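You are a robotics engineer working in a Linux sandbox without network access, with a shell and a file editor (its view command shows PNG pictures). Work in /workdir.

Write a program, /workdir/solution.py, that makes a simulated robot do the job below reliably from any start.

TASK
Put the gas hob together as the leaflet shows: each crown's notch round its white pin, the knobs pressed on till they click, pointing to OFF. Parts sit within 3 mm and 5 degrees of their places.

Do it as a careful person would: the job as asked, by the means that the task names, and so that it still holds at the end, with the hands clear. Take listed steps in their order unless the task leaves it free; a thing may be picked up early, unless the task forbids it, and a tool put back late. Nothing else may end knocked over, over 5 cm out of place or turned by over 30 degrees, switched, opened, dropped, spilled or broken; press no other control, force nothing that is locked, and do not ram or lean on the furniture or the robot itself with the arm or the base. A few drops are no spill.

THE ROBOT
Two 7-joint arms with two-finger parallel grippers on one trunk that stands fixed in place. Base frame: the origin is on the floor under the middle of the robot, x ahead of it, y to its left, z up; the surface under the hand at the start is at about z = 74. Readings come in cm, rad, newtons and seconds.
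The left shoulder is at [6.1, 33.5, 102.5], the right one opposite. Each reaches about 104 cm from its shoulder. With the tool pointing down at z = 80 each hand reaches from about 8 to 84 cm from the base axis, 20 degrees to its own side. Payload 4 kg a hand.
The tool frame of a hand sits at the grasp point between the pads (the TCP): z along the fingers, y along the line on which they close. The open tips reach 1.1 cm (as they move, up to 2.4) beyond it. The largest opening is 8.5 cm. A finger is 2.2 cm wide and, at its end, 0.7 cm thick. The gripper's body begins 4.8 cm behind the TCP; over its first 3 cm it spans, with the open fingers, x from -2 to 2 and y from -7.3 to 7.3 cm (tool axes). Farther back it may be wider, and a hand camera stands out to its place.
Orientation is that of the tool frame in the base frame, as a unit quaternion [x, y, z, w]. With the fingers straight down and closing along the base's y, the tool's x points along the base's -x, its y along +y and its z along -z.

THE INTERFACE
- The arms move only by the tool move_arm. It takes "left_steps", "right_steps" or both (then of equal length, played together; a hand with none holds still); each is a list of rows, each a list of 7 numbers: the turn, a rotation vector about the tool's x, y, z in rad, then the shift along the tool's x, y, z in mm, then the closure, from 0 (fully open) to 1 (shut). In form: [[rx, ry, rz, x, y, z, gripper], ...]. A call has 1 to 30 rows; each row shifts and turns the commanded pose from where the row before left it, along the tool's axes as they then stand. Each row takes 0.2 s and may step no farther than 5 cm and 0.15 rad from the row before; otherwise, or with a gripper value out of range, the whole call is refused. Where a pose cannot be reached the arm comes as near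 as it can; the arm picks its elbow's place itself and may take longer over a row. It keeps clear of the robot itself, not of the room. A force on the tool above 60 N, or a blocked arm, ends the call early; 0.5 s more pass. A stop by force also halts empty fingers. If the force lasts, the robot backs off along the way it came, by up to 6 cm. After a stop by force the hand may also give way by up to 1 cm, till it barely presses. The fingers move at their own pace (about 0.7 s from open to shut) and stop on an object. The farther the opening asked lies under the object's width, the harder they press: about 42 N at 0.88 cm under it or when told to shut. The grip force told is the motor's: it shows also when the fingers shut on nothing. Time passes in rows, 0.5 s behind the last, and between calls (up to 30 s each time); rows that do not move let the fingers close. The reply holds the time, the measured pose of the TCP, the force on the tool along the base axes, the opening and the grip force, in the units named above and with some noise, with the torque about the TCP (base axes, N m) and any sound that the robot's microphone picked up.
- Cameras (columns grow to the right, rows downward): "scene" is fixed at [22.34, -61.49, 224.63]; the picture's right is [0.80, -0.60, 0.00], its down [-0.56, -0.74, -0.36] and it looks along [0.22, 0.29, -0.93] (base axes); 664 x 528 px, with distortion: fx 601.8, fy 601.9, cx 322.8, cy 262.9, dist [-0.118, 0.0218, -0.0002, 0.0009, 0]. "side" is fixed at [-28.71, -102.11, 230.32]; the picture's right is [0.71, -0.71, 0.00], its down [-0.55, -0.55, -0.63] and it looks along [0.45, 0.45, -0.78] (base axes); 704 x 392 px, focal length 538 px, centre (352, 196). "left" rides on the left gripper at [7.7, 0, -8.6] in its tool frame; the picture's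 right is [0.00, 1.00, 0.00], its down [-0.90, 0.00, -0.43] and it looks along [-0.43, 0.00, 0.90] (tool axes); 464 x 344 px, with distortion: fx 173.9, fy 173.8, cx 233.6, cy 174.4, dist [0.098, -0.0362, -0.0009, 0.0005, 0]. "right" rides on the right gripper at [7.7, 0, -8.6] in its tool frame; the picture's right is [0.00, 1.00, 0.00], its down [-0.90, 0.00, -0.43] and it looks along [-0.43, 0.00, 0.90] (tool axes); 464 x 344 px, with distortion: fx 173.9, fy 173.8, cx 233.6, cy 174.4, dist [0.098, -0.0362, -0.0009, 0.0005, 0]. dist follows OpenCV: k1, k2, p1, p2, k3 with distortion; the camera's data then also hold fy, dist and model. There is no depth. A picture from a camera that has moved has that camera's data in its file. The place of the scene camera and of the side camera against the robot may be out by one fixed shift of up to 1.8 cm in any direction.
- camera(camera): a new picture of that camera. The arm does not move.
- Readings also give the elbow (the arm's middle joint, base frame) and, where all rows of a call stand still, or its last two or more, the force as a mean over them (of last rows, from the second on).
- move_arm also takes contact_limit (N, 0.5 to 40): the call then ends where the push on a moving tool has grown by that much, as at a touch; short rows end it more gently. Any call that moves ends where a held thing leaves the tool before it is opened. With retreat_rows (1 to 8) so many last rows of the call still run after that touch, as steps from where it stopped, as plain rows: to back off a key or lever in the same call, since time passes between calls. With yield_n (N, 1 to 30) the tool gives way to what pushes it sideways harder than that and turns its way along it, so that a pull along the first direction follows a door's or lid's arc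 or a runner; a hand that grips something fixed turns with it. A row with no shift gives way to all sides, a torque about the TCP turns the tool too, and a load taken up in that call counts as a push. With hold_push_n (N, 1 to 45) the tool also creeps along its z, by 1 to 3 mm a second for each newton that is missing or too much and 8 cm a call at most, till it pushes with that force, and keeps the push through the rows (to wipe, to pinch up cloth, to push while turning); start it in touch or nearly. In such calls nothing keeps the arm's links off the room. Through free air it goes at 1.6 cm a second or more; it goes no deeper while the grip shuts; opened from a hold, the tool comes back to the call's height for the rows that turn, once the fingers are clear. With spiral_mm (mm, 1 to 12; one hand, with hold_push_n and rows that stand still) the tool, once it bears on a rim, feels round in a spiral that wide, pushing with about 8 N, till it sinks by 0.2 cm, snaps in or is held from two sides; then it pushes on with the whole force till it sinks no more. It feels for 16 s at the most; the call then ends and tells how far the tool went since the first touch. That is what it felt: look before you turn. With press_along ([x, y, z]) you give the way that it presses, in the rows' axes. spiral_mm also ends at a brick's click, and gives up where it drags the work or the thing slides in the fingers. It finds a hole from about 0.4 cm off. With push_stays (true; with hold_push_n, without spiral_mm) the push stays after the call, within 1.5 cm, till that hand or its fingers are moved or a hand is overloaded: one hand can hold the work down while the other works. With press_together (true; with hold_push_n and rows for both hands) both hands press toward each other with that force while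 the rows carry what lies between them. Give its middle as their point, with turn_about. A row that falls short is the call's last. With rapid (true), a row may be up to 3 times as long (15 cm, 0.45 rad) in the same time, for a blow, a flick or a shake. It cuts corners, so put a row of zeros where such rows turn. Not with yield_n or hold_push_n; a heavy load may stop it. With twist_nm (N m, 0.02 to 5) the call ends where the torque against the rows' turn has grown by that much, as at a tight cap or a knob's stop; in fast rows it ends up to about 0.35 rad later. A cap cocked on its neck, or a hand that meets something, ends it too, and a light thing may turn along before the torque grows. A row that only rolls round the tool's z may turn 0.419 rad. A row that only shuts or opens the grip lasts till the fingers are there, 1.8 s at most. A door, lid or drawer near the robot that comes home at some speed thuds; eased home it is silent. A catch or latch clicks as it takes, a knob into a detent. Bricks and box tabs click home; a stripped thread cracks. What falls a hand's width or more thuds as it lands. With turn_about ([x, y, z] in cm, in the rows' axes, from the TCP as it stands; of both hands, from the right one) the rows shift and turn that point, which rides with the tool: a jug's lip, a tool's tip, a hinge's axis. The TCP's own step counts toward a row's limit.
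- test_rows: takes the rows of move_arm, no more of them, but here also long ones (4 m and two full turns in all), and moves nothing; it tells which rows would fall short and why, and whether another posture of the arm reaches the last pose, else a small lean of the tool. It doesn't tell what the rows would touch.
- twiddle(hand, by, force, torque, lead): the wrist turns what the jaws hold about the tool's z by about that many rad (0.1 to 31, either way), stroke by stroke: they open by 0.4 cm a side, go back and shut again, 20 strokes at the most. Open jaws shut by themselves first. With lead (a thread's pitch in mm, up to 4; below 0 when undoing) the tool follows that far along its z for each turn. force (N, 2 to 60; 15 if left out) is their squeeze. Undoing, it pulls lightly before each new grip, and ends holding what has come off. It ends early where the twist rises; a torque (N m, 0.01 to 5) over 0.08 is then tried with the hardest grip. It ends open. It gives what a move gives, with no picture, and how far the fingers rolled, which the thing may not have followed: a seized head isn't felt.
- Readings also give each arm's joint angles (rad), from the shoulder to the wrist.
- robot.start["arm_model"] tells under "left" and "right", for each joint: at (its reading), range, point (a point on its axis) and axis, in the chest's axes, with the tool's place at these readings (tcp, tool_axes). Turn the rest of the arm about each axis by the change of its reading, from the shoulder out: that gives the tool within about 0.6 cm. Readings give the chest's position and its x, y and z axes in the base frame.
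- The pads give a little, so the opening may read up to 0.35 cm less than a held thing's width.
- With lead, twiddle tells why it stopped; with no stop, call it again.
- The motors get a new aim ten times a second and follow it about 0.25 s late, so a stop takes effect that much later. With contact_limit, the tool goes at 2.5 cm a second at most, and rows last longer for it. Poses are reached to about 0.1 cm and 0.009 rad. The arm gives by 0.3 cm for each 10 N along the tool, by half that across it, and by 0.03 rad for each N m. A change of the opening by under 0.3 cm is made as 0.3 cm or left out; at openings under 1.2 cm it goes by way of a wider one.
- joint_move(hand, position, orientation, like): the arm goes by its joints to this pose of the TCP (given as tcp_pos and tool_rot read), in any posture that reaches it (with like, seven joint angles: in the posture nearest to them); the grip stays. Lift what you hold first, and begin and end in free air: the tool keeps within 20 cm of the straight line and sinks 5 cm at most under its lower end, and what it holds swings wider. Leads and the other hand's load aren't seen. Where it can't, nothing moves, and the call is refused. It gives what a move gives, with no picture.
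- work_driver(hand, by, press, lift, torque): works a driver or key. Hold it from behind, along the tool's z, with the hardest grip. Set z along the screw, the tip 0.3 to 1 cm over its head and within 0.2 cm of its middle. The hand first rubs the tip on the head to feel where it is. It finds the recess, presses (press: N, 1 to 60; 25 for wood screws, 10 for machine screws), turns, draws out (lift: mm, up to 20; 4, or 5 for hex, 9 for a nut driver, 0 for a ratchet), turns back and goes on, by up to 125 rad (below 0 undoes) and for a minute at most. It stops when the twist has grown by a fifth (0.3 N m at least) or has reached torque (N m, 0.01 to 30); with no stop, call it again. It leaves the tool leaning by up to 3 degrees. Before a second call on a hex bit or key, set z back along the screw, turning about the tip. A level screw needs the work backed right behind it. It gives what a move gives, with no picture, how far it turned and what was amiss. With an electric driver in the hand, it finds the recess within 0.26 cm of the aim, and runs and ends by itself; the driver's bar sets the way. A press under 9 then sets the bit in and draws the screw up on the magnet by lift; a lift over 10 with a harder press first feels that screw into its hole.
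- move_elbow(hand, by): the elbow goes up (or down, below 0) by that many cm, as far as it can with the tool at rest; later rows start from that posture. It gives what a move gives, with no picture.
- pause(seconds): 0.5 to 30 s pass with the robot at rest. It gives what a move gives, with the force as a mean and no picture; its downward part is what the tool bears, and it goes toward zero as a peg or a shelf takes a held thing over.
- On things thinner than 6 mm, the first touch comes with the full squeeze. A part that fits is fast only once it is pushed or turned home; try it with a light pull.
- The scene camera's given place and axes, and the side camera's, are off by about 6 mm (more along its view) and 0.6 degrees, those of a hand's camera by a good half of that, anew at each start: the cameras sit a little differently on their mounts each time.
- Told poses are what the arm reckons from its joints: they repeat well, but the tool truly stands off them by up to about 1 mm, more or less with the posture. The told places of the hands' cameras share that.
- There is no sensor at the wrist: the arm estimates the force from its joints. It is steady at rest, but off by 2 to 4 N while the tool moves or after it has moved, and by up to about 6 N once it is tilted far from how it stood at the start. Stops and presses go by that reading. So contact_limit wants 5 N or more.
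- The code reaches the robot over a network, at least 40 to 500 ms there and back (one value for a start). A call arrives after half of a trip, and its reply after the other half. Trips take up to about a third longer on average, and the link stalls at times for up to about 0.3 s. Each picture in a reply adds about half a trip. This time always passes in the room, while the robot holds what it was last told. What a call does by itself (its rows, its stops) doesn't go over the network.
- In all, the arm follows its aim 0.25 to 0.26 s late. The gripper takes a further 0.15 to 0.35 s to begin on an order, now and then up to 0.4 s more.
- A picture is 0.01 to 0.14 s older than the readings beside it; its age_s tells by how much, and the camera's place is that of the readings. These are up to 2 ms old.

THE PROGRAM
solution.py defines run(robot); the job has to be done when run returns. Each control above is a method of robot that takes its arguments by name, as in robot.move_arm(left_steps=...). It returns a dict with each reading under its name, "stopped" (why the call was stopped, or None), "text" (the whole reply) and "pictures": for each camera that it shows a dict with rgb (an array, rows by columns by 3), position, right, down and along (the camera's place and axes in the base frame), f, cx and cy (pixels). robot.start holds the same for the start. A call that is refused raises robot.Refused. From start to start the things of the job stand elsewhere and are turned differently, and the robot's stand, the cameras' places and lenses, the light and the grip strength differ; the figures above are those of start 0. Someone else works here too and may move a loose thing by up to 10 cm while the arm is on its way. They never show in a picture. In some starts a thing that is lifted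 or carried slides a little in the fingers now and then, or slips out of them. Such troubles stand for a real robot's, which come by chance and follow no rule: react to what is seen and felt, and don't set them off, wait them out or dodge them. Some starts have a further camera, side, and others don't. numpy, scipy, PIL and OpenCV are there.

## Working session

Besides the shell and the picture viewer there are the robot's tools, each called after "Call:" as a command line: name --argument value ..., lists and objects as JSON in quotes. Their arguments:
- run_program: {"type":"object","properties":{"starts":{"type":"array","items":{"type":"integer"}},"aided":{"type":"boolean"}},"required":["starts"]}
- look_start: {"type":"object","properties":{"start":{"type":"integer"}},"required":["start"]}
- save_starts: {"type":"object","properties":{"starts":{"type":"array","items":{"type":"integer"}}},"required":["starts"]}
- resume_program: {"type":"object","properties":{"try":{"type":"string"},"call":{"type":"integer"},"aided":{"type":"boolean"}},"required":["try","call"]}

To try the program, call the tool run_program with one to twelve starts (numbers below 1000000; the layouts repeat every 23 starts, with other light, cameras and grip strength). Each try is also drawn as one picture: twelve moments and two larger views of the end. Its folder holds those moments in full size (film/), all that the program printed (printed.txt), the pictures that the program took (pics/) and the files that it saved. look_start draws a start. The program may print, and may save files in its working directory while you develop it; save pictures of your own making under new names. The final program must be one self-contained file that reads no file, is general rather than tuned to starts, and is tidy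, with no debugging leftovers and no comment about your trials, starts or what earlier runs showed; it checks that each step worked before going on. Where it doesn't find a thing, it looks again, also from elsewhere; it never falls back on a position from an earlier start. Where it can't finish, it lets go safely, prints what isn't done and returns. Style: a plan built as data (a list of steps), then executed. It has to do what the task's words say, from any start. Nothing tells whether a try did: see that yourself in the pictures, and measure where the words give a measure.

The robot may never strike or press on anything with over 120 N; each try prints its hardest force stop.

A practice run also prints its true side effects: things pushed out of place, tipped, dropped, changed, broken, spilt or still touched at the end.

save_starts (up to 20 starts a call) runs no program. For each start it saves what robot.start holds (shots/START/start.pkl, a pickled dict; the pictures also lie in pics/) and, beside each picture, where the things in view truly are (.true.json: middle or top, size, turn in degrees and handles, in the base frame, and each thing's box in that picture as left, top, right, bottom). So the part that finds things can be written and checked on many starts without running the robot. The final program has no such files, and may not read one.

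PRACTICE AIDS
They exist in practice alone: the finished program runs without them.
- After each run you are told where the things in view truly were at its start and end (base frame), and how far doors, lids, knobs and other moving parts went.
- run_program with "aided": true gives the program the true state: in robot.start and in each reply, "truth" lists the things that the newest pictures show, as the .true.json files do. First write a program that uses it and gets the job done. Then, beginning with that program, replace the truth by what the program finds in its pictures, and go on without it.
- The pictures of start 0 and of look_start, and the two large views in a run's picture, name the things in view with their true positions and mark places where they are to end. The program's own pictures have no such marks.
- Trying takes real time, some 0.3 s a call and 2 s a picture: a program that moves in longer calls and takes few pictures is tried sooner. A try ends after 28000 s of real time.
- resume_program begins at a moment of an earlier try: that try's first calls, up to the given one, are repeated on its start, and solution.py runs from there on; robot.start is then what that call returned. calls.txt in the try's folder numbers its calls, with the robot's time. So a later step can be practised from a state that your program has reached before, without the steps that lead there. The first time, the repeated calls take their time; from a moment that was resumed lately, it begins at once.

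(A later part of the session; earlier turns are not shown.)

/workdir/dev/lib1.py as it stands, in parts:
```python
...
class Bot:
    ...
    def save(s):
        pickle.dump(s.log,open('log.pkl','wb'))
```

Call:
run_program --starts '[1000,1001,1002,1003,1004,1005,1006,1007,1008,1009,1010,1011]'

```text
start 1000: the program ran to its end; ended at 649 s after 302 calls; force stops 0; side effects: none; picture: runs/021_start1000/film.png
truly, at the start (base frame, cm): small burner crown middle [86.2, 23.2, 74.8], turned -171.0 degrees; small burner cap middle [52.0, -49.0, 74.7], turned -103.0 degrees; pan support middle [56.9, 26.1, 76.3], turned 168.0 degrees; medium burner crown middle [51.6, 40.3, 74.8], turned 176.0 degrees; medium burner cap middle [69.6, -49.8, 74.7], turned -102.0 degrees; pan support middle [74.2, 22.0, 76.3], turned -90.0 degrees; large burner crown middle [71.9, 46.7, 74.8], turned -129.0 degrees; large burner cap middle [81.1, -45.7, 74.7], turned 103.0 degrees; pan support middle [68.3, -32.1, 76.3], turned -83.0 degrees; knob bezel middle [46.6, -33.5, 74.4], turned -91.0 degrees; knob bezel middle [80.8, -27.0, 74.4], turned -160.0 degrees; knob bezel middle [70.8, 33.3, 74.4], turned -115.0 degrees; hob knob middle [59.0, -57.7, 75.4], turned 48.0 degrees; hob knob middle [53.0, -29.3, 75.4], turned 143.0 degrees; hob knob middle [55.8, -37.0, 75.4], turned 58.0 degrees; gas hob middle [65.0, -5.0, 77.0], turned -90.0 degrees
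truly, at the end (base frame, cm): small burner crown middle [57.2, 3.5, 79.4], turned -90.0 degrees; small burner cap middle [57.2, 3.5, 80.3], turned -59.0 degrees; pan support middle [73.0, 3.5, 80.3], turned -180.0 degrees; medium burner crown middle [73.1, 3.5, 79.4], turned -91.0 degrees; medium burner cap middle [73.1, 3.5, 80.3], turned -56.0 degrees; pan support middle [57.2, 3.5, 80.3], turned -90.0 degrees; large burner crown middle [73.1, -13.5, 79.4], turned -90.0 degrees; large burner cap middle [73.0, -13.5, 80.3], turned 135.0 degrees; pan support middle [73.1, -13.5, 80.3], turned -90.0 degrees; knob bezel middle [55.0, -19.0, 78.4], turned -74.0 degrees; knob bezel middle [58.8, -13.8, 78.4], turned 156.0 degrees; knob bezel middle [55.0, -8.6, 78.4], turned -160.0 degrees; hob knob middle [55.0, -19.0, 80.4], turned -90.0 degrees; hob knob middle [55.0, -8.6, 80.4], turned -90.0 degrees; hob knob middle [58.8, -13.8, 80.4], turned -90.0 degrees

start 1001: the program ran to its end; ended at 606 s after 262 calls; force stops 0; side effects: none; picture: runs/021_start1001/film.png
truly, at the start (base frame, cm): small burner crown middle [72.4, 51.4, 74.8], turned -77.0 degrees; small burner cap middle [78.1, -53.4, 74.7], turned 134.0 degrees; pan support middle [54.2, 26.4, 76.3], turned -89.0 degrees; medium burner crown middle [54.2, 50.2, 74.8], turned -121.0 degrees; medium burner cap middle [89.7, -36.3, 74.7], turned 107.0 degrees; pan support middle [73.7, 27.3, 76.3], turned -99.0 degrees; large burner crown middle [55.4, 38.8, 74.8], turned 178.0 degrees; large burner cap middle [73.8, -41.7, 74.7], turned -149.0 degrees; pan support middle [76.1, -28.4, 76.3], turned -93.0 degrees; knob bezel middle [54.5, -25.2, 74.4], turned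 48.0 degrees; knob bezel middle [62.9, -30.3, 74.4], turned -165.0 degrees; knob bezel middle [67.8, 44.3, 74.4], turned 63.0 degrees; hob knob middle [54.5, -43.6, 75.4], turned -21.0 degrees; hob knob middle [47.7, -43.2, 75.4], turned 31.0 degrees; hob knob middle [60.7, -36.7, 75.4], turned -153.0 degrees; gas hob middle [65.0, 0.0, 77.0], turned -90.0 degrees
truly, at the end (base frame, cm): small burner crown middle [57.3, 8.5, 79.4], turned -92.0 degrees; small burner cap middle [57.3, 8.5, 80.3], turned -167.0 degrees; pan support middle [57.3, 8.5, 80.3], turned -90.0 degrees; medium burner crown middle [73.1, 8.5, 79.4], turned -91.0 degrees; medium burner cap middle [73.1, 8.5, 80.3], turned 137.0 degrees; pan support middle [73.0, 8.5, 80.3], turned -90.0 degrees; large burner crown middle [73.1, -8.5, 79.4], turned -91.0 degrees; large burner cap middle [73.1, -8.5, 80.3], turned -132.0 degrees; pan support middle [73.0, -8.5, 80.3], turned -90.0 degrees; knob bezel middle [58.9, -8.8, 78.4], turned 67.0 degrees; knob bezel middle [55.0, -14.0, 78.4], turned -148.0 degrees; knob bezel middle [55.1, -3.6, 78.4], turned 18.0 degrees; hob knob middle [55.0, -14.0, 80.4], turned -90.0 degrees; hob knob middle [58.8, -8.8, 80.4], turned -90.0 degrees; hob knob middle [55.0, -3.6, 80.4], turned -90.0 degrees

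start 1002: the program ran to its end; ended at 743 s after 338 calls; force stops 0; side effects: none; picture: runs/021_start1002/film.png
truly, at the start (base frame, cm): small burner crown middle [82.0, 45.0, 74.8], turned 132.0 degrees; small burner cap middle [64.5, -50.0, 74.7], turned 178.0 degrees; pan support middle [55.8, 31.9, 76.3], turned -86.0 degrees; medium burner crown middle [59.9, 45.8, 74.8], turned -85.0 degrees; medium burner cap middle [93.0, -34.7, 74.7], turned -58.0 degrees; pan support middle [77.8, 28.1, 76.3], turned -64.0 degrees; large burner crown middle [68.2, 44.5, 74.8], turned -172.0 degrees; large burner cap middle [67.5, -41.5, 74.7], turned -90.0 degrees; pan support middle [70.7, -28.9, 76.3], turned -88.0 degrees; knob bezel middle [53.4, -21.8, 74.4], turned 179.0 degrees; knob bezel middle [55.6, -31.4, 74.4], turned 131.0 degrees; knob bezel middle [52.3, 52.7, 74.4], turned 122.0 degrees; hob knob middle [76.9, -41.2, 75.4], turned 171.0 degrees; hob knob middle [53.9, -44.6, 75.4], turned -140.0 degrees; hob knob middle [47.3, -29.9, 75.4], turned -4.0 degrees; gas hob middle [65.0, 0.0, 77.0], turned -90.0 degrees
truly, at the end (base frame, cm): small burner crown middle [57.3, 8.5, 79.4], turned -90.0 degrees; small burner cap middle [57.3, 8.5, 80.3], turned -121.0 degrees; pan support middle [73.1, 8.5, 80.3], turned -90.0 degrees; medium burner crown middle [73.0, 8.5, 79.4], turned -90.0 degrees; medium burner cap middle [73.0, 8.5, 80.3], turned 17.0 degrees; pan support middle [57.2, 8.5, 80.3], turned -90.0 degrees; large burner crown middle [73.1, -8.5, 79.4], turned -91.0 degrees; large burner cap middle [73.1, -8.5, 80.3], turned -43.0 degrees; pan support middle [73.0, -8.5, 80.3], turned -90.0 degrees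; knob bezel middle [58.8, -8.8, 78.4], turned 145.0 degrees; knob bezel middle [55.1, -14.0, 78.4], turned 148.0 degrees; knob bezel middle [55.0, -3.6, 78.4], turned 76.0 degrees; hob knob middle [58.8, -8.8, 80.4], turned -90.0 degrees; hob knob middle [55.0, -14.0, 80.4], turned -90.0 degrees; hob knob middle [55.0, -3.6, 80.4], turned -90.0 degrees
Trouble: the small crown has slipped out of the fingers.

start 1003: the program ran to its end; ended at 601 s after 289 calls; force stops 0; side effects: none; picture: runs/021_start1003/film.png
truly, at the start (base frame, cm): small burner crown middle [60.8, 33.6, 74.8], turned 80.0 degrees; small burner cap middle [62.2, -47.4, 74.7], turned -117.0 degrees; pan support middle [59.8, 21.7, 76.3], turned 3.0 degrees; medium burner crown middle [59.0, 41.1, 74.8], turned 164.0 degrees; medium burner cap middle [79.4, -38.3, 74.7], turned -35.0 degrees; pan support middle [77.7, 26.6, 76.3], turned -64.0 degrees; large burner crown middle [97.1, 25.8, 74.8], turned 16.0 degrees; large burner cap middle [71.8, -50.1, 74.7], turned -73.0 degrees; pan support middle [93.1, -46.0, 76.3], turned 105.0 degrees; knob bezel middle [57.9, -30.2, 74.4], turned 64.0 degrees; knob bezel middle [71.5, -40.7, 74.4], turned -15.0 degrees; knob bezel middle [68.2, 48.6, 74.4], turned -37.0 degrees; hob knob middle [58.6, -39.7, 75.4], turned 121.0 degrees; hob knob middle [60.8, -60.6, 75.4], turned 38.0 degrees; hob knob middle [69.6, -28.4, 75.4], turned 147.0 degrees; gas hob middle [70.0, -5.0, 77.0], turned -90.0 degrees
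truly, at the end (base frame, cm): small burner crown middle [62.3, 3.5, 79.4], turned -89.0 degrees; small burner cap middle [62.3, 3.5, 80.3], turned -72.0 degrees; pan support middle [62.3, 3.5, 80.3], turned 0.0 degrees; medium burner crown middle [78.1, 3.5, 79.4], turned -90.0 degrees; medium burner cap middle [78.1, 3.5, 80.3], turned 25.0 degrees; pan support middle [78.1, 3.4, 80.3], turned -90.0 degrees; large burner crown middle [78.1, -13.5, 79.4], turned -91.0 degrees; large burner cap middle [78.0, -13.5, 80.3], turned -43.0 degrees; pan support middle [78.0, -13.5, 80.3], turned 90.0 degrees; knob bezel middle [63.9, -13.8, 78.4], turned 97.0 degrees; knob bezel middle [60.1, -19.0, 78.4], turned 0.0 degrees; knob bezel middle [60.0, -8.7, 78.4], turned -99.0 degrees; hob knob middle [63.8, -13.8, 80.4], turned -89.0 degrees; hob knob middle [60.0, -19.0, 80.4], turned -90.0 degrees; hob knob middle [60.0, -8.6, 80.4], turned -90.0 degrees

start 1004: the program ran to its end; ended at 701 s after 303 calls; force stops 0; side effects: none; picture: runs/021_start1004/film.png
truly, at the start (base frame, cm): small burner crown middle [72.2, 36.6, 74.8], turned -146.0 degrees; small burner cap middle [52.2, -59.3, 74.7], turned 53.0 degrees; pan support middle [53.7, 26.3, 76.3], turned 87.0 degrees; medium burner crown middle [58.9, 46.0, 74.8], turned -64.0 degrees; medium burner cap middle [73.6, -60.0, 74.7], turned -26.0 degrees; pan support middle [72.8, 23.3, 76.3], turned -80.0 degrees; large burner crown middle [93.2, 22.1, 74.8], turned 91.0 degrees; large burner cap middle [86.0, -40.1, 74.7], turned -113.0 degrees; pan support middle [72.6, -32.1, 76.3], turned -89.0 degrees; knob bezel middle [52.7, -31.0, 74.4], turned -23.0 degrees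; knob bezel middle [59.5, -28.4, 74.4], turned 15.0 degrees; knob bezel middle [49.2, 38.2, 74.4], turned 52.0 degrees; hob knob middle [59.0, -37.5, 75.4], turned -49.0 degrees; hob knob middle [56.8, -48.7, 75.4], turned 135.0 degrees; hob knob middle [94.2, -45.5, 75.4], turned 98.0 degrees; gas hob middle [65.0, -5.0, 77.0], turned -90.0 degrees
truly, at the end (base frame, cm): small burner crown middle [57.2, 3.5, 79.4], turned -91.0 degrees; small burner cap middle [57.3, 3.5, 80.3], turned 111.0 degrees; pan support middle [73.0, 3.4, 80.3], turned 90.0 degrees; medium burner crown middle [73.0, 3.5, 79.4], turned -90.0 degrees; medium burner cap middle [73.0, 3.5, 80.3], turned 19.0 degrees; pan support middle [57.3, 3.4, 80.3], turned -90.0 degrees; large burner crown middle [73.0, -13.5, 79.4], turned -91.0 degrees; large burner cap middle [73.0, -13.5, 80.3], turned -98.0 degrees; pan support middle [73.0, -13.5, 80.3], turned -90.0 degrees; knob bezel middle [55.0, -19.1, 78.4], turned -7.0 degrees; knob bezel middle [58.8, -13.8, 78.4], turned 44.0 degrees; knob bezel middle [55.0, -8.6, 78.4], turned 1.0 degrees; hob knob middle [55.0, -8.6, 80.4], turned -90.0 degrees; hob knob middle [55.0, -19.0, 80.4], turned -90.0 degrees; hob knob middle [58.8, -13.8, 80.4], turned -90.0 degrees
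Trouble: there is something under the knob.

start 1005: the program ran to its end; ended at 575 s after 264 calls; force stops 0; side effects: none; picture: runs/021_start1005/film.png
truly, at the start (base frame, cm): small burner crown middle [68.8, 31.0, 74.8], turned 36.0 degrees; small burner cap middle [86.0, -47.9, 74.7], turned -73.0 degrees; pan support middle [56.4, 16.0, 76.3], turned -93.0 degrees; medium burner crown middle [72.0, 45.5, 74.8], turned -131.0 degrees; medium burner cap middle [87.9, -26.1, 74.7], turned -11.0 degrees; pan support middle [79.2, 16.2, 76.3], turned -87.0 degrees; large burner crown middle [50.4, 29.4, 74.8], turned -49.0 degrees; large burner cap middle [75.5, -51.4, 74.7], turned 43.0 degrees; pan support middle [71.4, -37.4, 76.3], turned -76.0 degrees; knob bezel middle [48.2, -37.7, 74.4], turned 178.0 degrees; knob bezel middle [57.1, -33.5, 74.4], turned -2.0 degrees; knob bezel middle [85.2, 33.1, 74.4], turned 165.0 degrees; hob knob middle [54.3, -44.0, 75.4], turned -83.0 degrees; hob knob middle [64.4, -57.1, 75.4], turned 108.0 degrees; hob knob middle [51.6, -50.4, 75.4], turned 33.0 degrees; gas hob middle [65.0, -10.0, 77.0], turned -90.0 degrees
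truly, at the end (base frame, cm): small burner crown middle [57.2, -1.5, 79.4], turned -90.0 degrees; small burner cap middle [57.2, -1.5, 80.3], turned -28.0 degrees; pan support middle [57.2, -1.4, 80.3], turned -90.0 degrees; medium burner crown middle [73.1, -1.5, 79.4], turned -90.0 degrees; medium burner cap middle [73.1, -1.5, 80.3], turned 20.0 degrees; pan support middle [73.0, -1.5, 80.3], turned -90.0 degrees; large burner crown middle [73.0, -18.5, 79.4], turned -90.0 degrees; large burner cap middle [73.1, -18.4, 80.3], turned 72.0 degrees; pan support middle [73.0, -18.5, 80.3], turned -90.0 degrees; knob bezel middle [55.0, -24.0, 78.4], turned -167.0 degrees; knob bezel middle [58.9, -18.8, 78.4], turned 32.0 degrees; knob bezel middle [55.1, -13.6, 78.4], turned 114.0 degrees; hob knob middle [55.0, -13.6, 80.4], turned -90.0 degrees; hob knob middle [55.0, -24.0, 80.4], turned -90.0 degrees; hob knob middle [58.8, -18.8, 80.4], turned -90.0 degrees

start 1006: the program ran to its end; ended at 585 s after 274 calls; force stops 0; side effects: none; picture: runs/021_start1006/film.png
truly, at the start (base frame, cm): small burner crown middle [69.0, 39.6, 74.8], turned -50.0 degrees; small burner cap middle [50.3, -41.7, 74.7], turned -57.0 degrees; pan support middle [56.4, 26.5, 76.3], turned 177.0 degrees; medium burner crown middle [50.8, 41.7, 74.8], turned -9.0 degrees; medium burner cap middle [83.0, -43.7, 74.7], turned -46.0 degrees; pan support middle [83.1, 31.8, 76.3], turned -64.0 degrees; large burner crown middle [77.7, 51.2, 74.8], turned -142.0 degrees; large burner cap middle [61.1, -51.5, 74.7], turned 17.0 degrees; pan support middle [77.5, -29.3, 76.3], turned 16.0 degrees; knob bezel middle [53.9, -24.7, 74.4], turned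 169.0 degrees; knob bezel middle [63.0, -28.5, 74.4], turned -15.0 degrees; knob bezel middle [63.7, 49.7, 74.4], turned 144.0 degrees; hob knob middle [71.7, -50.5, 75.4], turned 8.0 degrees; hob knob middle [72.3, -42.5, 75.4], turned 57.0 degrees; hob knob middle [62.7, -34.6, 75.4], turned -178.0 degrees; gas hob middle [65.0, 0.0, 77.0], turned -90.0 degrees
truly, at the end (base frame, cm): small burner crown middle [57.2, 8.6, 79.4], turned -90.0 degrees; small burner cap middle [57.3, 8.6, 80.3], turned 8.0 degrees; pan support middle [57.2, 8.5, 80.3], turned -180.0 degrees; medium burner crown middle [73.1, 8.5, 79.4], turned -90.0 degrees; medium burner cap middle [73.0, 8.6, 80.3], turned -15.0 degrees; pan support middle [73.0, 8.5, 80.3], turned -90.0 degrees; large burner crown middle [73.0, -8.4, 79.4], turned -92.0 degrees; large burner cap middle [73.0, -8.4, 80.3], turned 48.0 degrees; pan support middle [73.1, -8.5, 80.3], turned 0.0 degrees; knob bezel middle [58.8, -8.8, 78.4], turned -175.0 degrees; knob bezel middle [55.1, -13.9, 78.4], turned -49.0 degrees; knob bezel middle [55.0, -3.7, 78.4], turned 113.0 degrees; hob knob middle [55.0, -14.0, 80.4], turned -90.0 degrees; hob knob middle [58.8, -8.8, 80.4], turned -90.0 degrees; hob knob middle [55.0, -3.6, 80.4], turned -90.0 degrees

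start 1007: the program ran to its end; ended at 623 s after 295 calls; force stops 0; side effects: none; picture: runs/021_start1007/film.png
truly, at the start (base frame, cm): small burner crown middle [88.1, 45.3, 74.8], turned 123.0 degrees; small burner cap middle [73.7, -56.7, 74.7], turned -126.0 degrees; pan support middle [55.2, 23.5, 76.3], turned -85.0 degrees; medium burner crown middle [54.0, 49.0, 74.8], turned 169.0 degrees; medium burner cap middle [70.6, -44.5, 74.7], turned -72.0 degrees; pan support middle [76.8, 26.9, 76.3], turned 46.0 degrees; large burner crown middle [68.5, 45.8, 74.8], turned -98.0 degrees; large burner cap middle [54.4, -45.2, 74.7], turned -104.0 degrees; pan support middle [75.3, -32.5, 76.3], turned -1.0 degrees; knob bezel middle [54.9, -28.9, 74.4], turned -115.0 degrees; knob bezel middle [87.6, -35.3, 74.4], turned -137.0 degrees; knob bezel middle [48.4, 34.4, 74.4], turned -4.0 degrees; hob knob middle [63.9, -35.2, 75.4], turned -107.0 degrees; hob knob middle [62.3, -45.3, 75.4], turned -64.0 degrees; hob knob middle [57.3, -36.2, 75.4], turned 74.0 degrees; gas hob middle [65.0, -5.0, 77.0], turned -90.0 degrees
truly, at the end (base frame, cm): small burner crown middle [57.2, 3.5, 79.4], turned -88.0 degrees; small burner cap middle [57.2, 3.6, 80.3], turned -79.0 degrees; pan support middle [57.3, 3.5, 80.3], turned -90.0 degrees; medium burner crown middle [73.1, 3.5, 79.4], turned -90.0 degrees; medium burner cap middle [73.0, 3.6, 80.3], turned 4.0 degrees; pan support middle [73.1, 3.5, 80.3], turned 90.0 degrees; large burner crown middle [73.1, -13.5, 79.4], turned -90.0 degrees; large burner cap middle [73.1, -13.5, 80.3], turned -105.0 degrees; pan support middle [73.1, -13.5, 80.3], turned 0.0 degrees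; knob bezel middle [58.8, -13.8, 78.4], turned -84.0 degrees; knob bezel middle [55.1, -19.0, 78.4], turned -81.0 degrees; knob bezel middle [54.9, -8.6, 78.4], turned -48.0 degrees; hob knob middle [55.0, -8.6, 80.4], turned -90.0 degrees; hob knob middle [58.8, -13.8, 80.4], turned -90.0 degrees; hob knob middle [55.0, -19.0, 80.4], turned -90.0 degrees

start 1008: the program ran to its end; ended at 638 s after 274 calls; force stops 0; side effects: none; picture: runs/021_start1008/film.png
truly, at the start (base frame, cm): small burner crown middle [76.9, 45.8, 74.8], turned 64.0 degrees; small burner cap middle [82.3, -50.4, 74.7], turned -121.0 degrees; pan support middle [53.5, 26.3, 76.3], turned 87.0 degrees; medium burner crown middle [49.2, 51.3, 74.8], turned -16.0 degrees; medium burner cap middle [86.3, -38.6, 74.7], turned -38.0 degrees; pan support middle [80.2, 31.8, 76.3], turned 28.0 degrees; large burner crown middle [61.2, 44.1, 74.8], turned -159.0 degrees; large burner cap middle [70.0, -41.2, 74.7], turned -174.0 degrees; pan support middle [73.4, -26.9, 76.3], turned -89.0 degrees; knob bezel middle [52.5, -25.3, 74.4], turned -67.0 degrees; knob bezel middle [59.4, -22.9, 74.4], turned 14.0 degrees; knob bezel middle [51.9, 42.9, 74.4], turned -145.0 degrees; hob knob middle [54.2, -49.5, 75.4], turned 106.0 degrees; hob knob middle [51.2, -38.9, 75.4], turned 94.0 degrees; hob knob middle [59.9, -34.4, 75.4], turned -55.0 degrees; gas hob middle [65.0, 0.0, 77.0], turned -90.0 degrees
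truly, at the end (base frame, cm): small burner crown middle [57.3, 8.5, 79.4], turned -90.0 degrees; small burner cap middle [57.3, 8.5, 80.3], turned -58.0 degrees; pan support middle [57.2, 8.5, 80.3], turned 90.0 degrees; medium burner crown middle [73.1, 8.5, 79.4], turned -90.0 degrees; medium burner cap middle [73.1, 8.6, 80.3], turned -8.0 degrees; pan support middle [73.1, 8.5, 80.3], turned 0.0 degrees; large burner crown middle [73.0, -8.5, 79.4], turned -91.0 degrees; large burner cap middle [73.1, -8.4, 80.3], turned -145.0 degrees; pan support middle [73.0, -8.5, 80.3], turned -90.0 degrees; knob bezel middle [54.9, -14.0, 78.4], turned -67.0 degrees; knob bezel middle [58.8, -8.8, 78.4], turned 14.0 degrees; knob bezel middle [55.0, -3.6, 78.4], turned 170.0 degrees; hob knob middle [55.0, -14.0, 80.4], turned -90.0 degrees; hob knob middle [58.8, -8.8, 80.4], turned -90.0 degrees; hob knob middle [55.0, -3.6, 80.4], turned -90.0 degrees

start 1009: the program ran to its end; ended at 651 s after 306 calls; force stops 0; side effects: none; picture: runs/021_start1009/film.png
truly, at the start (base frame, cm): small burner crown middle [57.6, 43.0, 74.8], turned -175.0 degrees; small burner cap middle [55.1, -50.3, 74.7], turned 18.0 degrees; pan support middle [53.1, 17.5, 76.3], turned -91.0 degrees; medium burner crown middle [49.7, 39.0, 74.8], turned 25.0 degrees; medium burner cap middle [57.2, -59.5, 74.7], turned 118.0 degrees; pan support middle [70.2, 16.8, 76.3], turned -85.0 degrees; large burner crown middle [65.2, 32.2, 74.8], turned 69.0 degrees; large burner cap middle [69.8, -58.9, 74.7], turned -100.0 degrees; pan support middle [81.4, -41.8, 76.3], turned 97.0 degrees; knob bezel middle [57.6, -32.2, 74.4], turned 125.0 degrees;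 knob bezel middle [69.0, -36.7, 74.4], turned -32.0 degrees; knob bezel middle [48.5, 31.1, 74.4], turned 157.0 degrees; hob knob middle [85.0, -57.0, 75.4], turned 124.0 degrees; hob knob middle [49.7, -43.1, 75.4], turned -3.0 degrees; hob knob middle [67.7, -46.1, 75.4], turned -123.0 degrees; gas hob middle [65.0, -10.0, 77.0], turned -90.0 degrees
truly, at the end (base frame, cm): small burner cap middle [57.3, -1.5, 80.3], turned 62.0 degrees; pan support middle [72.9, -1.6, 80.3], turned 180.0 degrees; medium burner crown middle [73.1, -1.5, 79.4], turned -91.0 degrees; medium burner cap middle [73.1, -1.6, 80.3], turned 149.0 degrees; pan support middle [57.2, -1.5, 80.3], turned -90.0 degrees; large burner crown middle [73.0, -18.6, 79.4], turned -90.0 degrees; large burner cap middle [73.0, -18.6, 80.3], turned -71.0 degrees; pan support middle [73.1, -18.5, 80.3], turned 90.0 degrees; knob bezel middle [58.8, -18.8, 78.4], turned -154.0 degrees; knob bezel middle [55.0, -24.0, 78.4], turned -20.0 degrees; knob bezel middle [55.1, -13.6, 78.4], turned 112.0 degrees; hob knob middle [55.0, -24.0, 80.4], turned -90.0 degrees; hob knob middle [55.0, -13.6, 80.4], turned -90.0 degrees; hob knob middle [58.8, -18.8, 80.4], turned -90.0 degrees
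Trouble: the medium cap has slipped out of the fingers.

start 1010: the program ran to its end; ended at 624 s after 285 calls; force stops 0; side effects: none; picture: runs/021_start1010/film.png
truly, at the start (base frame, cm): small burner crown middle [81.5, 35.9, 74.8], turned 18.0 degrees; small burner cap middle [86.2, -48.3, 74.7], turned -131.0 degrees; pan support middle [55.3, 18.6, 76.3], turned 177.0 degrees; medium burner crown middle [70.6, 40.1, 74.8], turned 94.0 degrees; medium burner cap middle [73.6, -52.6, 74.7], turned -134.0 degrees; pan support middle [75.7, 18.7, 76.3], turned -88.0 degrees; large burner crown middle [65.6, 31.4, 74.8], turned 43.0 degrees; large burner cap middle [64.5, -51.8, 74.7], turned -176.0 degrees; pan support middle [70.0, -37.9, 76.3], turned -71.0 degrees; knob bezel middle [46.3, -39.5, 74.4], turned -144.0 degrees; knob bezel middle [55.4, -35.4, 74.4], turned 170.0 degrees; knob bezel middle [49.3, 32.6, 74.4], turned -78.0 degrees; hob knob middle [51.1, -46.1, 75.4], turned -96.0 degrees; hob knob middle [57.5, -59.7, 75.4], turned -85.0 degrees; hob knob middle [83.2, -63.9, 75.4], turned -76.0 degrees; gas hob middle [65.0, -10.0, 77.0], turned -90.0 degrees
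truly, at the end (base frame, cm): small burner crown middle [57.2, -1.5, 79.4], turned -90.0 degrees; small burner cap middle [57.2, -1.5, 80.3], turned -86.0 degrees; pan support middle [57.2, -1.5, 80.3], turned 180.0 degrees; medium burner crown middle [73.0, -1.4, 79.4], turned -90.0 degrees; medium burner cap middle [73.1, -1.4, 80.3], turned -90.0 degrees; pan support middle [73.0, -1.5, 80.3], turned -90.0 degrees; large burner crown middle [73.0, -18.5, 79.4], turned -90.0 degrees; large burner cap middle [73.0, -18.5, 80.3], turned -116.0 degrees; pan support middle [72.9, -18.5, 80.3], turned -90.0 degrees; knob bezel middle [55.0, -24.0, 78.4], turned -118.0 degrees; knob bezel middle [58.9, -18.8, 78.4], turned -159.0 degrees; knob bezel middle [55.1, -13.6, 78.4], turned -120.0 degrees; hob knob middle [55.0, -13.6, 80.4], turned -90.0 degrees; hob knob middle [58.8, -18.8, 80.4], turned -90.0 degrees; hob knob middle [55.0, -24.0, 80.4], turned -90.0 degrees

start 1011: the program ran to its end; ended at 706 s after 292 calls; force stops 0; side effects: none; picture: runs/021_start1011/film.png
truly, at the start (base frame, cm): small burner crown middle [74.6, 37.5, 74.8], turned 5.0 degrees; small burner cap middle [62.4, -33.6, 74.7], turned -164.0 degrees; pan support middle [65.6, 22.6, 76.3], turned -85.0 degrees; medium burner crown middle [62.4, 36.6, 74.8], turned 155.0 degrees; medium burner cap middle [58.9, -45.3, 74.7], turned -114.0 degrees; pan support middle [83.7, 25.1, 76.3], turned -77.0 degrees; large burner crown middle [74.2, 46.3, 74.8], turned 179.0 degrees; large burner cap middle [88.3, -56.3, 74.7], turned 66.0 degrees; pan support middle [93.2, -37.3, 76.3], turned -119.0 degrees; knob bezel middle [61.5, -26.7, 74.4],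 turned 173.0 degrees; knob bezel middle [78.9, -52.7, 74.4], turned -70.0 degrees; knob bezel middle [64.4, 48.6, 74.4], turned 17.0 degrees; hob knob middle [55.4, -28.9, 75.4], turned 118.0 degrees; hob knob middle [75.3, -31.4, 75.4], turned -74.0 degrees; hob knob middle [70.2, -38.6, 75.4], turned -94.0 degrees; gas hob middle [70.0, -5.0, 77.0], turned -90.0 degrees
truly, at the end (base frame, cm): small burner crown middle [62.3, 3.5, 79.4], turned -91.0 degrees; small burner cap middle [62.3, 3.5, 80.3], turned -148.0 degrees; pan support middle [62.2, 3.4, 80.3], turned -90.0 degrees; medium burner crown middle [78.0, 3.5, 79.4], turned -89.0 degrees; medium burner cap middle [78.0, 3.5, 80.3], turned -114.0 degrees; pan support middle [78.0, 3.5, 80.3], turned -90.0 degrees; large burner crown middle [78.1, -13.5, 79.4], turned -89.0 degrees; large burner cap middle [78.1, -13.5, 80.3], turned 95.0 degrees; pan support middle [78.1, -13.5, 80.3], turned -90.0 degrees; knob bezel middle [63.8, -13.8, 78.4], turned 137.0 degrees; knob bezel middle [60.0, -19.0, 78.4], turned -34.0 degrees; knob bezel middle [60.0, -8.6, 78.4], turned -41.0 degrees; hob knob middle [60.0, -8.6, 80.4], turned -90.0 degrees; hob knob middle [63.8, -13.8, 80.4], turned -90.0 degrees; hob knob middle [60.0, -19.0, 80.4], turned -90.0 degrees
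```

```bash
cd /workdir && md5sum solution.py dev/final_candidate1.py && ls runs | tail -15 && ls runs/021_start1009 runs/021_start1009/film && cat runs/021_start1009/printed.txt && echo ---- && cat runs/021_start1004/printed.txt && echo ---- && cat runs/021_start1002/printed.txt
```

```text
c535cfa73201be581c50477134f62a77  solution.py
c535cfa73201be581c50477134f62a77  dev/final_candidate1.py
019_start9
020_start22
020_start9
021_start1000
021_start1001
021_start1002
021_start1003
021_start1004
021_start1005
021_start1006
021_start1007
021_start1008
021_start1009
021_start1010
021_start1011
runs/021_start1009:
calls.txt
film
film.png
pics
printed.txt
solution.py

runs/021_start1009/film:
00_0s.png
01_22s.png
02_66s.png
03_82s.png
04_110s.png
05_142s.png
06_207s.png
07_264s.png
08_329s.png
09_417s.png
10_577s.png
11_651s.png
Trouble: the medium cap has slipped out of the fingers.
----
Trouble: there is something under the knob.
----
Trouble: the small crown has slipped out of the fingers.
```

View /workdir/runs/021_start1009/film.png

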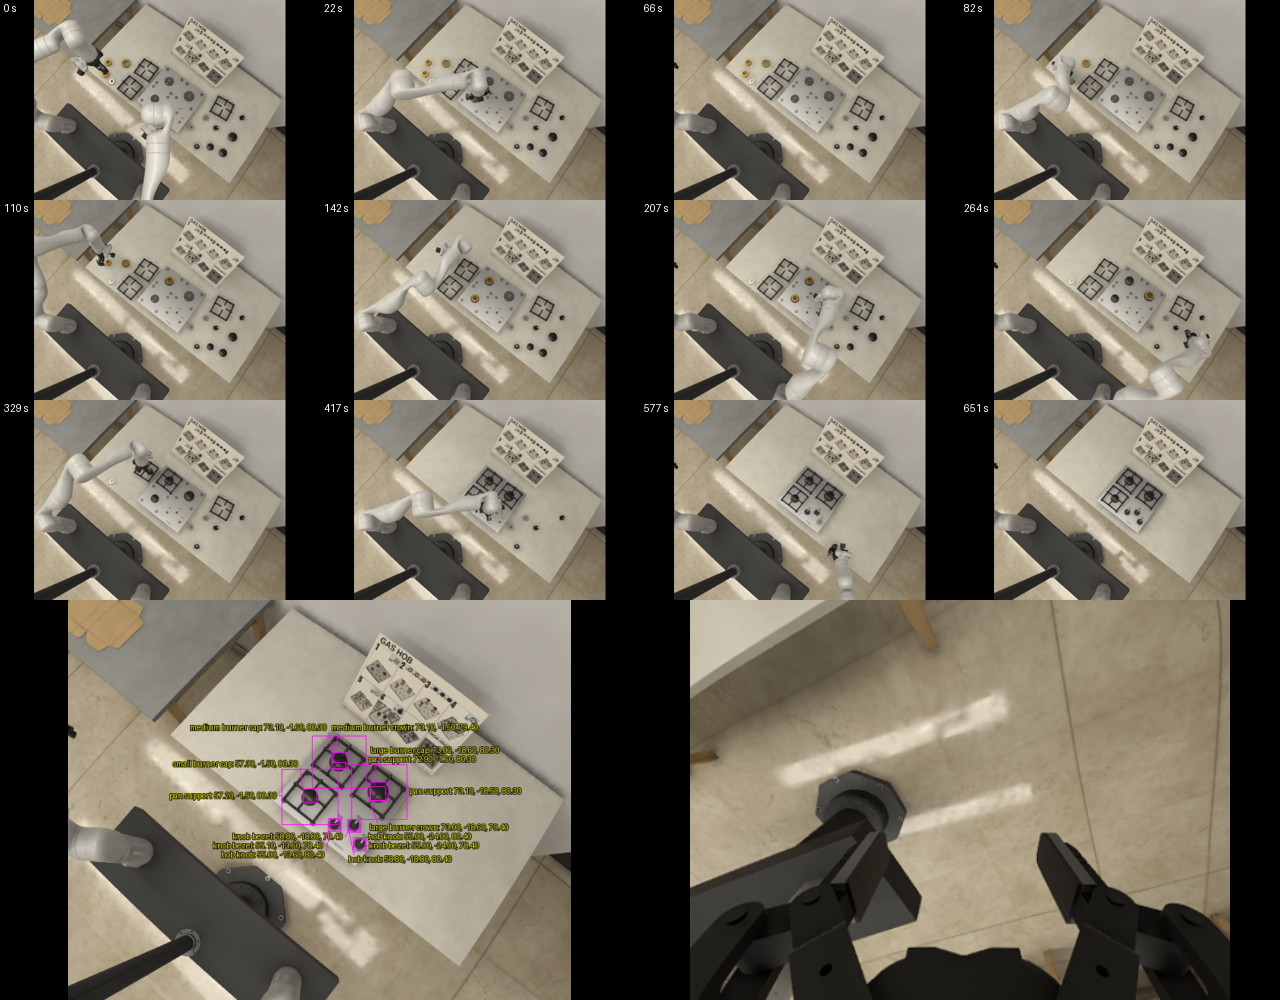

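```bash
cd /workdir && ls runs/021_start1009/pics | head -80; sed -n 1,70p runs/021_start1009/calls.txt | cut -c1-200
```

```text
000_left.json
000_left.png
000_right.json
000_right.png
000_scene.json
000_scene.png
000_side.json
000_side.png
007_scene.json
007_scene.png
010_left.json
010_left.png
012_left.json
012_left.png
016_left.json
016_left.png
019_left.json
019_left.png
024_right.json
024_right.png
027_right.json
027_right.png
029_right.json
029_right.png
032_right.json
032_right.png
036_scene.json
036_scene.png
038_left.json
038_left.png
042_left.json
042_left.png
049_left.json
049_left.png
055_left.json
055_left.png
058_left.json
058_left.png
062_left.json
062_left.png
068_left.json
068_left.png
076_left.json
076_left.png
078_left.json
078_left.png
081_left.json
081_left.png
088_left.json
088_left.png
094_left.json
094_left.png
099_right.json
099_right.png
101_right.json
101_right.png
111_right.json
111_right.png
113_right.json
113_right.png
115_right.json
115_right.png
118_right.json
118_right.png
120_right.json
120_right.png
126_right.json
126_right.png
132_right.json
132_right.png
135_right.json
135_right.png
137_right.json
137_right.png
143_right.json
143_right.png
149_right.json
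149_right.png
152_right.json
152_right.png
1 3.9 s move_arm
2 8.0 s move_arm
3 11.9 s move_arm
4 16.0 s move_arm
5 16.2 s camera
6 22.4 s move_arm
7 22.6 s camera
8 26.6 s move_arm
9 26.8 s camera
10 28.4 s move_elbow
11 30.6 s move_arm
12 30.7 s camera
13 34.7 s move_arm
14 34.9 s camera
15 37.2 s move_elbow
16 42.7 s move_arm
17 47.2 s move_arm
18 47.4 s camera
19 51.4 s move_arm
20 51.5 s camera
21 53.7 s move_arm
22 53.9 s camera
23 57.9 s move_arm
24 58.1 s camera
25 61.0 s move_elbow
26 66.1 s move_arm
27 66.3 s camera
28 71.1 s move_arm
29 71.3 s camera
30 76.5 s move_arm
31 76.7 s camera
32 78.1 s move_arm
33 82.0 s move_arm
34 83.8 s move_arm
35 89.7 s move_arm
36 89.9 s camera
37 93.1 s move_arm
38 94.4 s move_arm
39 96.0 s move_arm
40 98.2 s move_arm
41 98.4 s camera
42 102.3 s move_arm
43 102.5 s camera
44 104.8 s move_elbow
45 109.7 s move_arm
46 109.9 s camera
47 111.5 s move_arm
48 115.4 s move_arm
49 117.2 s move_arm
50 122.7 s move_arm
51 122.9 s camera
52 124.1 s move_arm
53 127.0 s move_arm
54 128.4 s move_arm
55 130.2 s move_arm
56 133.1 s move_arm
57 133.3 s camera
58 136.6 s move_arm
59 136.8 s camera
60 142.2 s move_arm
61 142.4 s camera
62 143.8 s move_arm
63 147.7 s move_arm
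64 149.6 s move_arm
65 151.5 s move_arm
66 157.5 s move_arm
67 157.7 s camera
68 160.7 s move_arm
69 161.9 s move_arm
70 163.6 s move_arm
```

```bash
cd /workdir && grep -n "something under" -B40 -A15 solution.py | sed -n 1,140p
```

```text
1537-        behind = cameras + rays * (plate + 0.5 - cameras[..., 2:]) / rays[..., 2:]
1538-        clutter = (ground.height(behind, 0.8) > plate + 0.1).mean(1)
1539-        return tools[np.argmin(clutter + 0.02 * norm(tools[:, :3, 3] - tool[:3, 3], axis=1) + 0.2 * arm.strain(tools))]
1540-
1541-    def regard(self, arm):
1542-        """Measures the held part in the fingers; gives the hob's pose as the same picture has it."""
1543-        view = arm.look()
1544-        arm.held = fit_held(view, arm.pose, arm.held)
1545-        return self.worktop.hob_in(view, Part(arm.held.kind, arm.pose @ arm.held.pose))
1546-
1547-    def seat_part(self, arm, goal, step):
1548-        """Brings the held part over its seat, lowers it in by touch, and presses it home if it has to click."""
1549-        kind, on_hob = step.kind, inv(self.worktop.hob) @ goal
1550-        arm.clicked = False
1551-        for leeway in (0.55, 0.85):
1552-            above = raised(self.worktop.hob @ on_hob @ inv(arm.held.pose), kind.entry + 0.7)
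1553-            self.travel(arm, self.against_bare(arm, above) if kind.family in ("cap", "knob") else above)
1554-            tool = self.regard(arm) @ on_hob @ inv(arm.held.pose)
1555-            if apart(arm.pose, tool) > 1.0 or arm.pose[2, 3] < tool[2, 3] + kind.entry + 0.3:
1556-                self.travel(arm, raised(tool, kind.entry + 0.7))
1557-            arm.lower(raised(tool, -0.4), 6.0)
1558-            if arm.pose[2, 3] < tool[2, 3] + leeway * kind.ledge:
1559-                break
1560-            arm.move(raised(arm.pose, 1.0))
1561-        else:
1562-            raise Trouble(f"the {kind.name} does not go down into its seat")
1563-        if step.push and not arm.clicked:
1564-            arm.feel(-4.4 * arm.pose[2, :3], 22, step.push)
1565-            if not arm.clicked:
1566-                raise Trouble(f"the {kind.name} has not clicked")
1567-        return self.let_go(arm)
1568-
1569-    def set_down(self, arm, goal):
1570-        """Lowers the held part by touch onto a free spot."""
1571-        self.travel(arm, raised(goal @ inv(arm.held.pose), 2.0))
1572-        self.regard(arm)
1573-        tool = goal @ inv(arm.held.pose)
1574-        arm.lower(raised(tool, -0.8), 6.0)
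1575-        if arm.pose[2, 3] > tool[2, 3] + 0.7:
1576-            self.worktop.blocked.append(goal[:3, 3])
1577:            raise Trouble(f"there is something under the {arm.held.kind.name}")
1578-        self.let_go(arm)
1579-
1580-    def let_go(self, arm):
1581-        """Opens the fingers a little and rises clear; gives the part that they held, if any."""
1582-        part = arm.held and arm.release()
1583-        if part:
1584-            self.worktop.loose.append(part)
1585-        arm.set_opening(max(arm.opening, arm.hold.width) + arm.hold.slack)
1586-        arm.move(raised(arm.pose, self.headroom(arm.pose, arm.hold.width)))
1587-        return part
1588-
1589-    def put_aside(self, arm):
1590-        """Sets the held part down on the free spot that is easiest to reach."""
1591-        ground = self.worktop.ground()
1592-        attitude = over(arm.held.kind.height / 2) if arm.hold.from_below() else np.eye(4)
```

```bash
cd /workdir && python3 - <<'E'
from PIL import Image, ImageDraw
import glob
d='runs/021_start1009/pics/'
names=['049_left','055_left','068_left','094_left','111_right','113_right']
W=Image.new('RGB',(464*3,344*2))
for i,n in enumerate(names):
    im=Image.open(d+n+'.png').convert('RGB'); ImageDraw.Draw(im).text((4,4),n,fill=(255,0,0))
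    W.paste(im,(464*(i%3),344*(i//3)))
W.save('/tmp/chk1009.png')
E
```

```text
(no output)
```

View /tmp/chk1009.png

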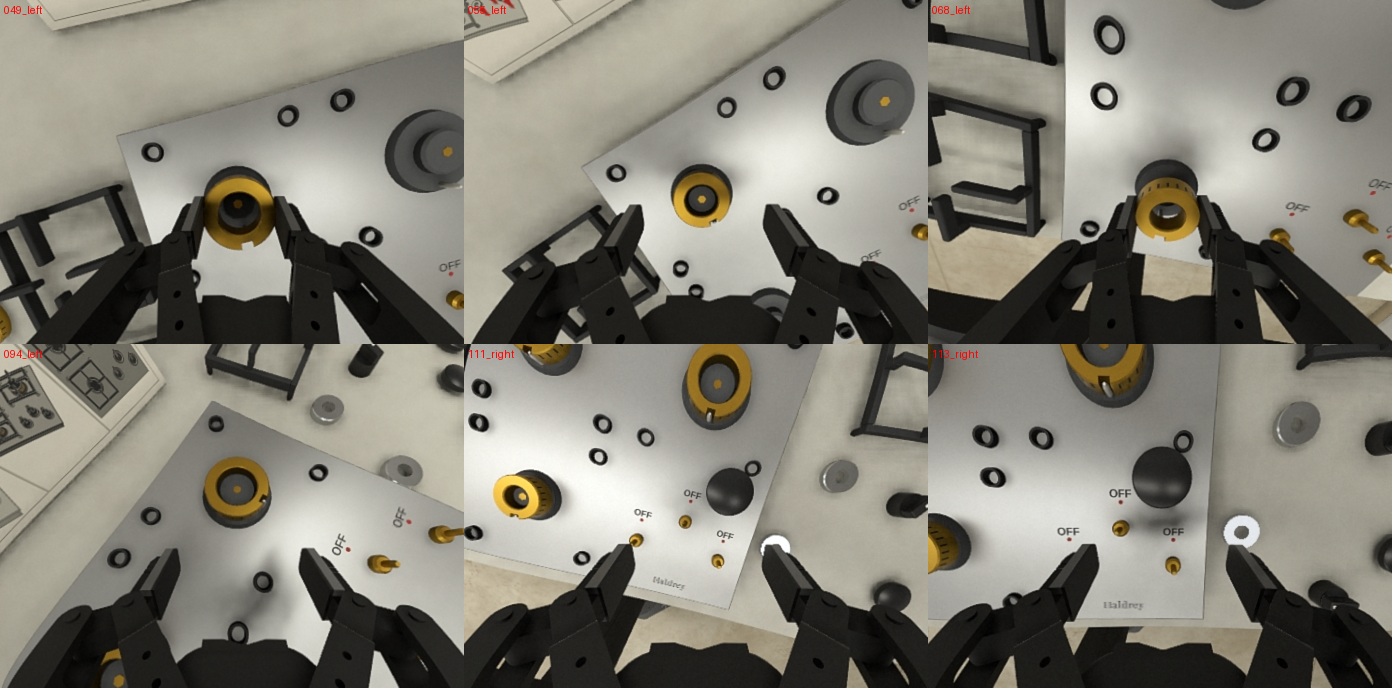

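View /workdir/runs/021_start1004/film.png

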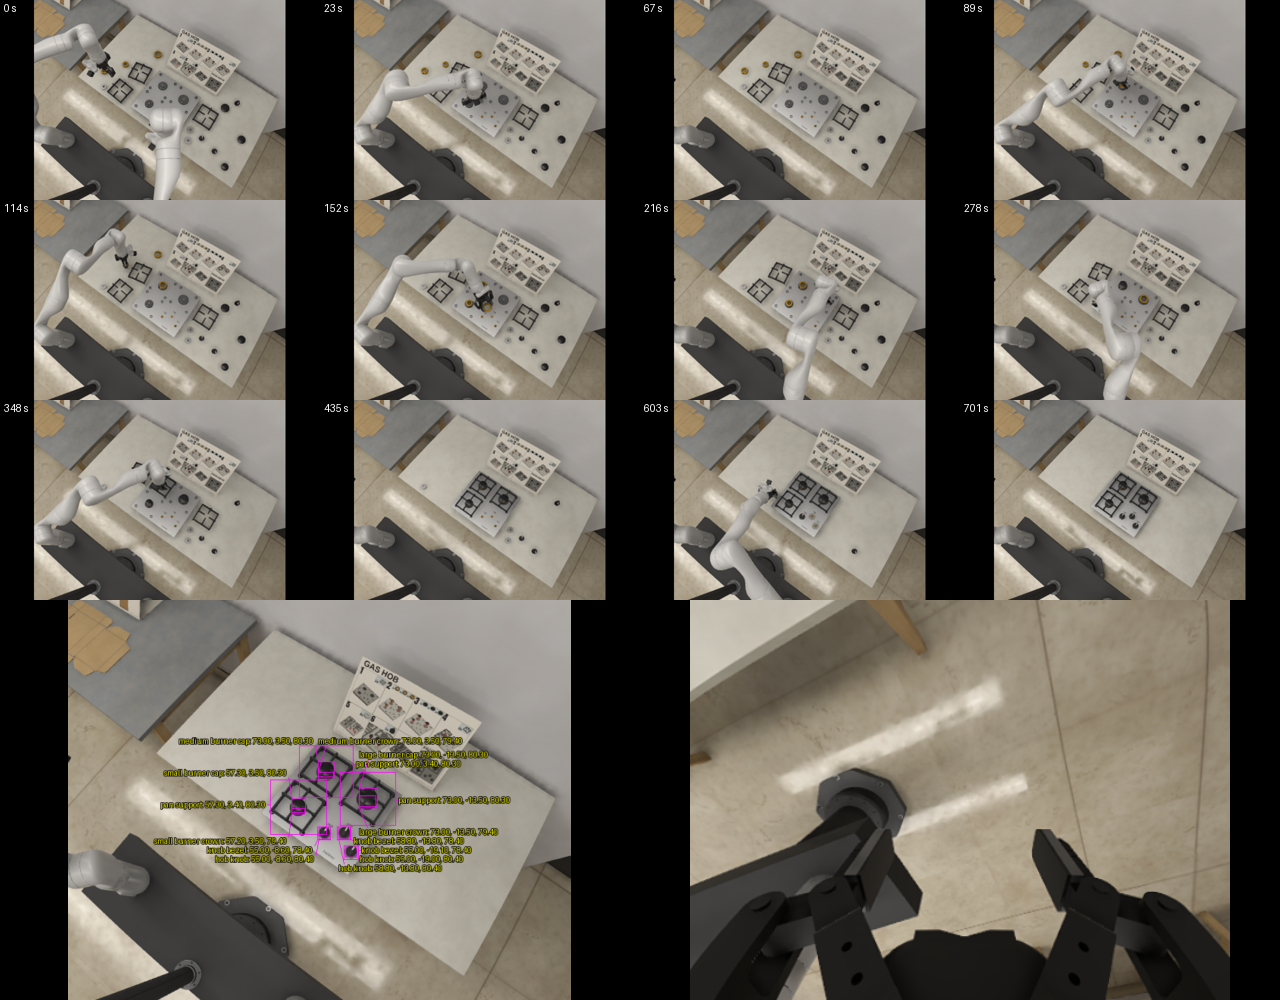

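```bash
cd /workdir && md5sum solution.py && ls runs/021_start1004/pics | grep png | tr '\n' ' ' && echo && grep -n "" runs/021_start1004/calls.txt | sed -n '240,420p' | cut -d: -f2- | grep -v "camera$" | awk '{printf "%s:%s:%s ", $1,$2,$4} END {print ""}' && python3 - <<'E'
from PIL import Image, ImageDraw
d='runs/021_start1009/pics/'
W=Image.new('RGB',(1400,560))
for i,(n,box) in enumerate([('076_left',(0,0,464,344)),('111_right',(10,100,130,200))]):
    im=Image.open(d+n+'.png').convert('RGB').crop(box)
    s=700/im.width
    im=im.resize((700,int(im.height*s)),Image.LANCZOS); ImageDraw.Draw(im).text((4,4),n,fill=(255,0,0))
    W.paste(im,(700*i,0))
W.save('/tmp/chk1009b.png')
E
```

```text
c535cfa73201be581c50477134f62a77  solution.py
000_left.png 000_right.png 000_scene.png 000_side.png 007_scene.png 010_left.png 012_left.png 016_left.png 019_left.png 024_right.png 027_right.png 029_right.png 032_right.png 036_scene.png 038_left.png 041_left.png 048_left.png 054_left.png 057_left.png 059_left.png 066_left.png 072_left.png 075_left.png 077_left.png 085_left.png 092_left.png 095_left.png 100_left.png 104_right.png 110_right.png 116_right.png 118_right.png 120_right.png 127_right.png 134_right.png 138_right.png 140_right.png 146_right.png 152_right.png 154_right.png 157_right.png 162_right.png 169_right.png 171_right.png 177_left.png 183_left.png 188_left.png 190_left.png 192_left.png 198_left.png 203_left.png 208_right.png 210_right.png 215_right.png 221_right.png 225_right.png 230_left.png 235_left.png 241_left.png 243_left.png 246_right.png 252_right.png 257_right.png 259_right.png 261_right.png 267_right.png 272_right.png 274_right.png 276_right.png 282_right.png 289_right.png 291_right.png 293_right.png 300_right.png 304_right.png 311_right.png 315_left.png 322_left.png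 329_left.png 333_right.png 336_right.png 341_right.png 348_right.png 
241:544.0:move_arm 242:546.9:move_arm 243:550.1:move_arm 244:551.5:move_arm 245:552.6:move_arm 246:555.3:move_arm 248:560.2:move_arm 250:566.5:move_arm 252:568.6:move_arm 253:571.9:move_arm 254:573.4:move_arm 255:579.0:move_arm 256:583.7:move_arm 258:586.3:move_arm 259:590.5:move_arm 260:595.5:move_arm 262:597.0:move_arm 263:599.4:move_arm 264:600.7:move_arm 265:602.5:move_arm 266:604.9:move_arm 268:611.4:move_arm 269:613.1:move_elbow 270:617.6:move_arm 272:620.0:move_arm 273:623.3:move_arm 274:624.8:move_arm 275:630.0:move_arm 276:634.4:move_arm 278:637.0:move_arm 279:640.0:move_arm 280:644.2:move_arm 281:645.5:move_arm 282:646.6:move_arm 283:652.1:move_arm 285:658.2:move_arm 286:659.6:move_elbow 287:662.8:move_arm 289:668.8:move_arm 291:670.9:move_arm 292:674.2:move_arm 293:675.6:move_arm 294:681.8:move_arm 296:684.4:move_arm 297:687.2:move_arm 298:690.5:move_arm 299:692.4:move_arm 300:694.2:move_arm 301:696.4:move_arm 303:701.1:move_arm 
```

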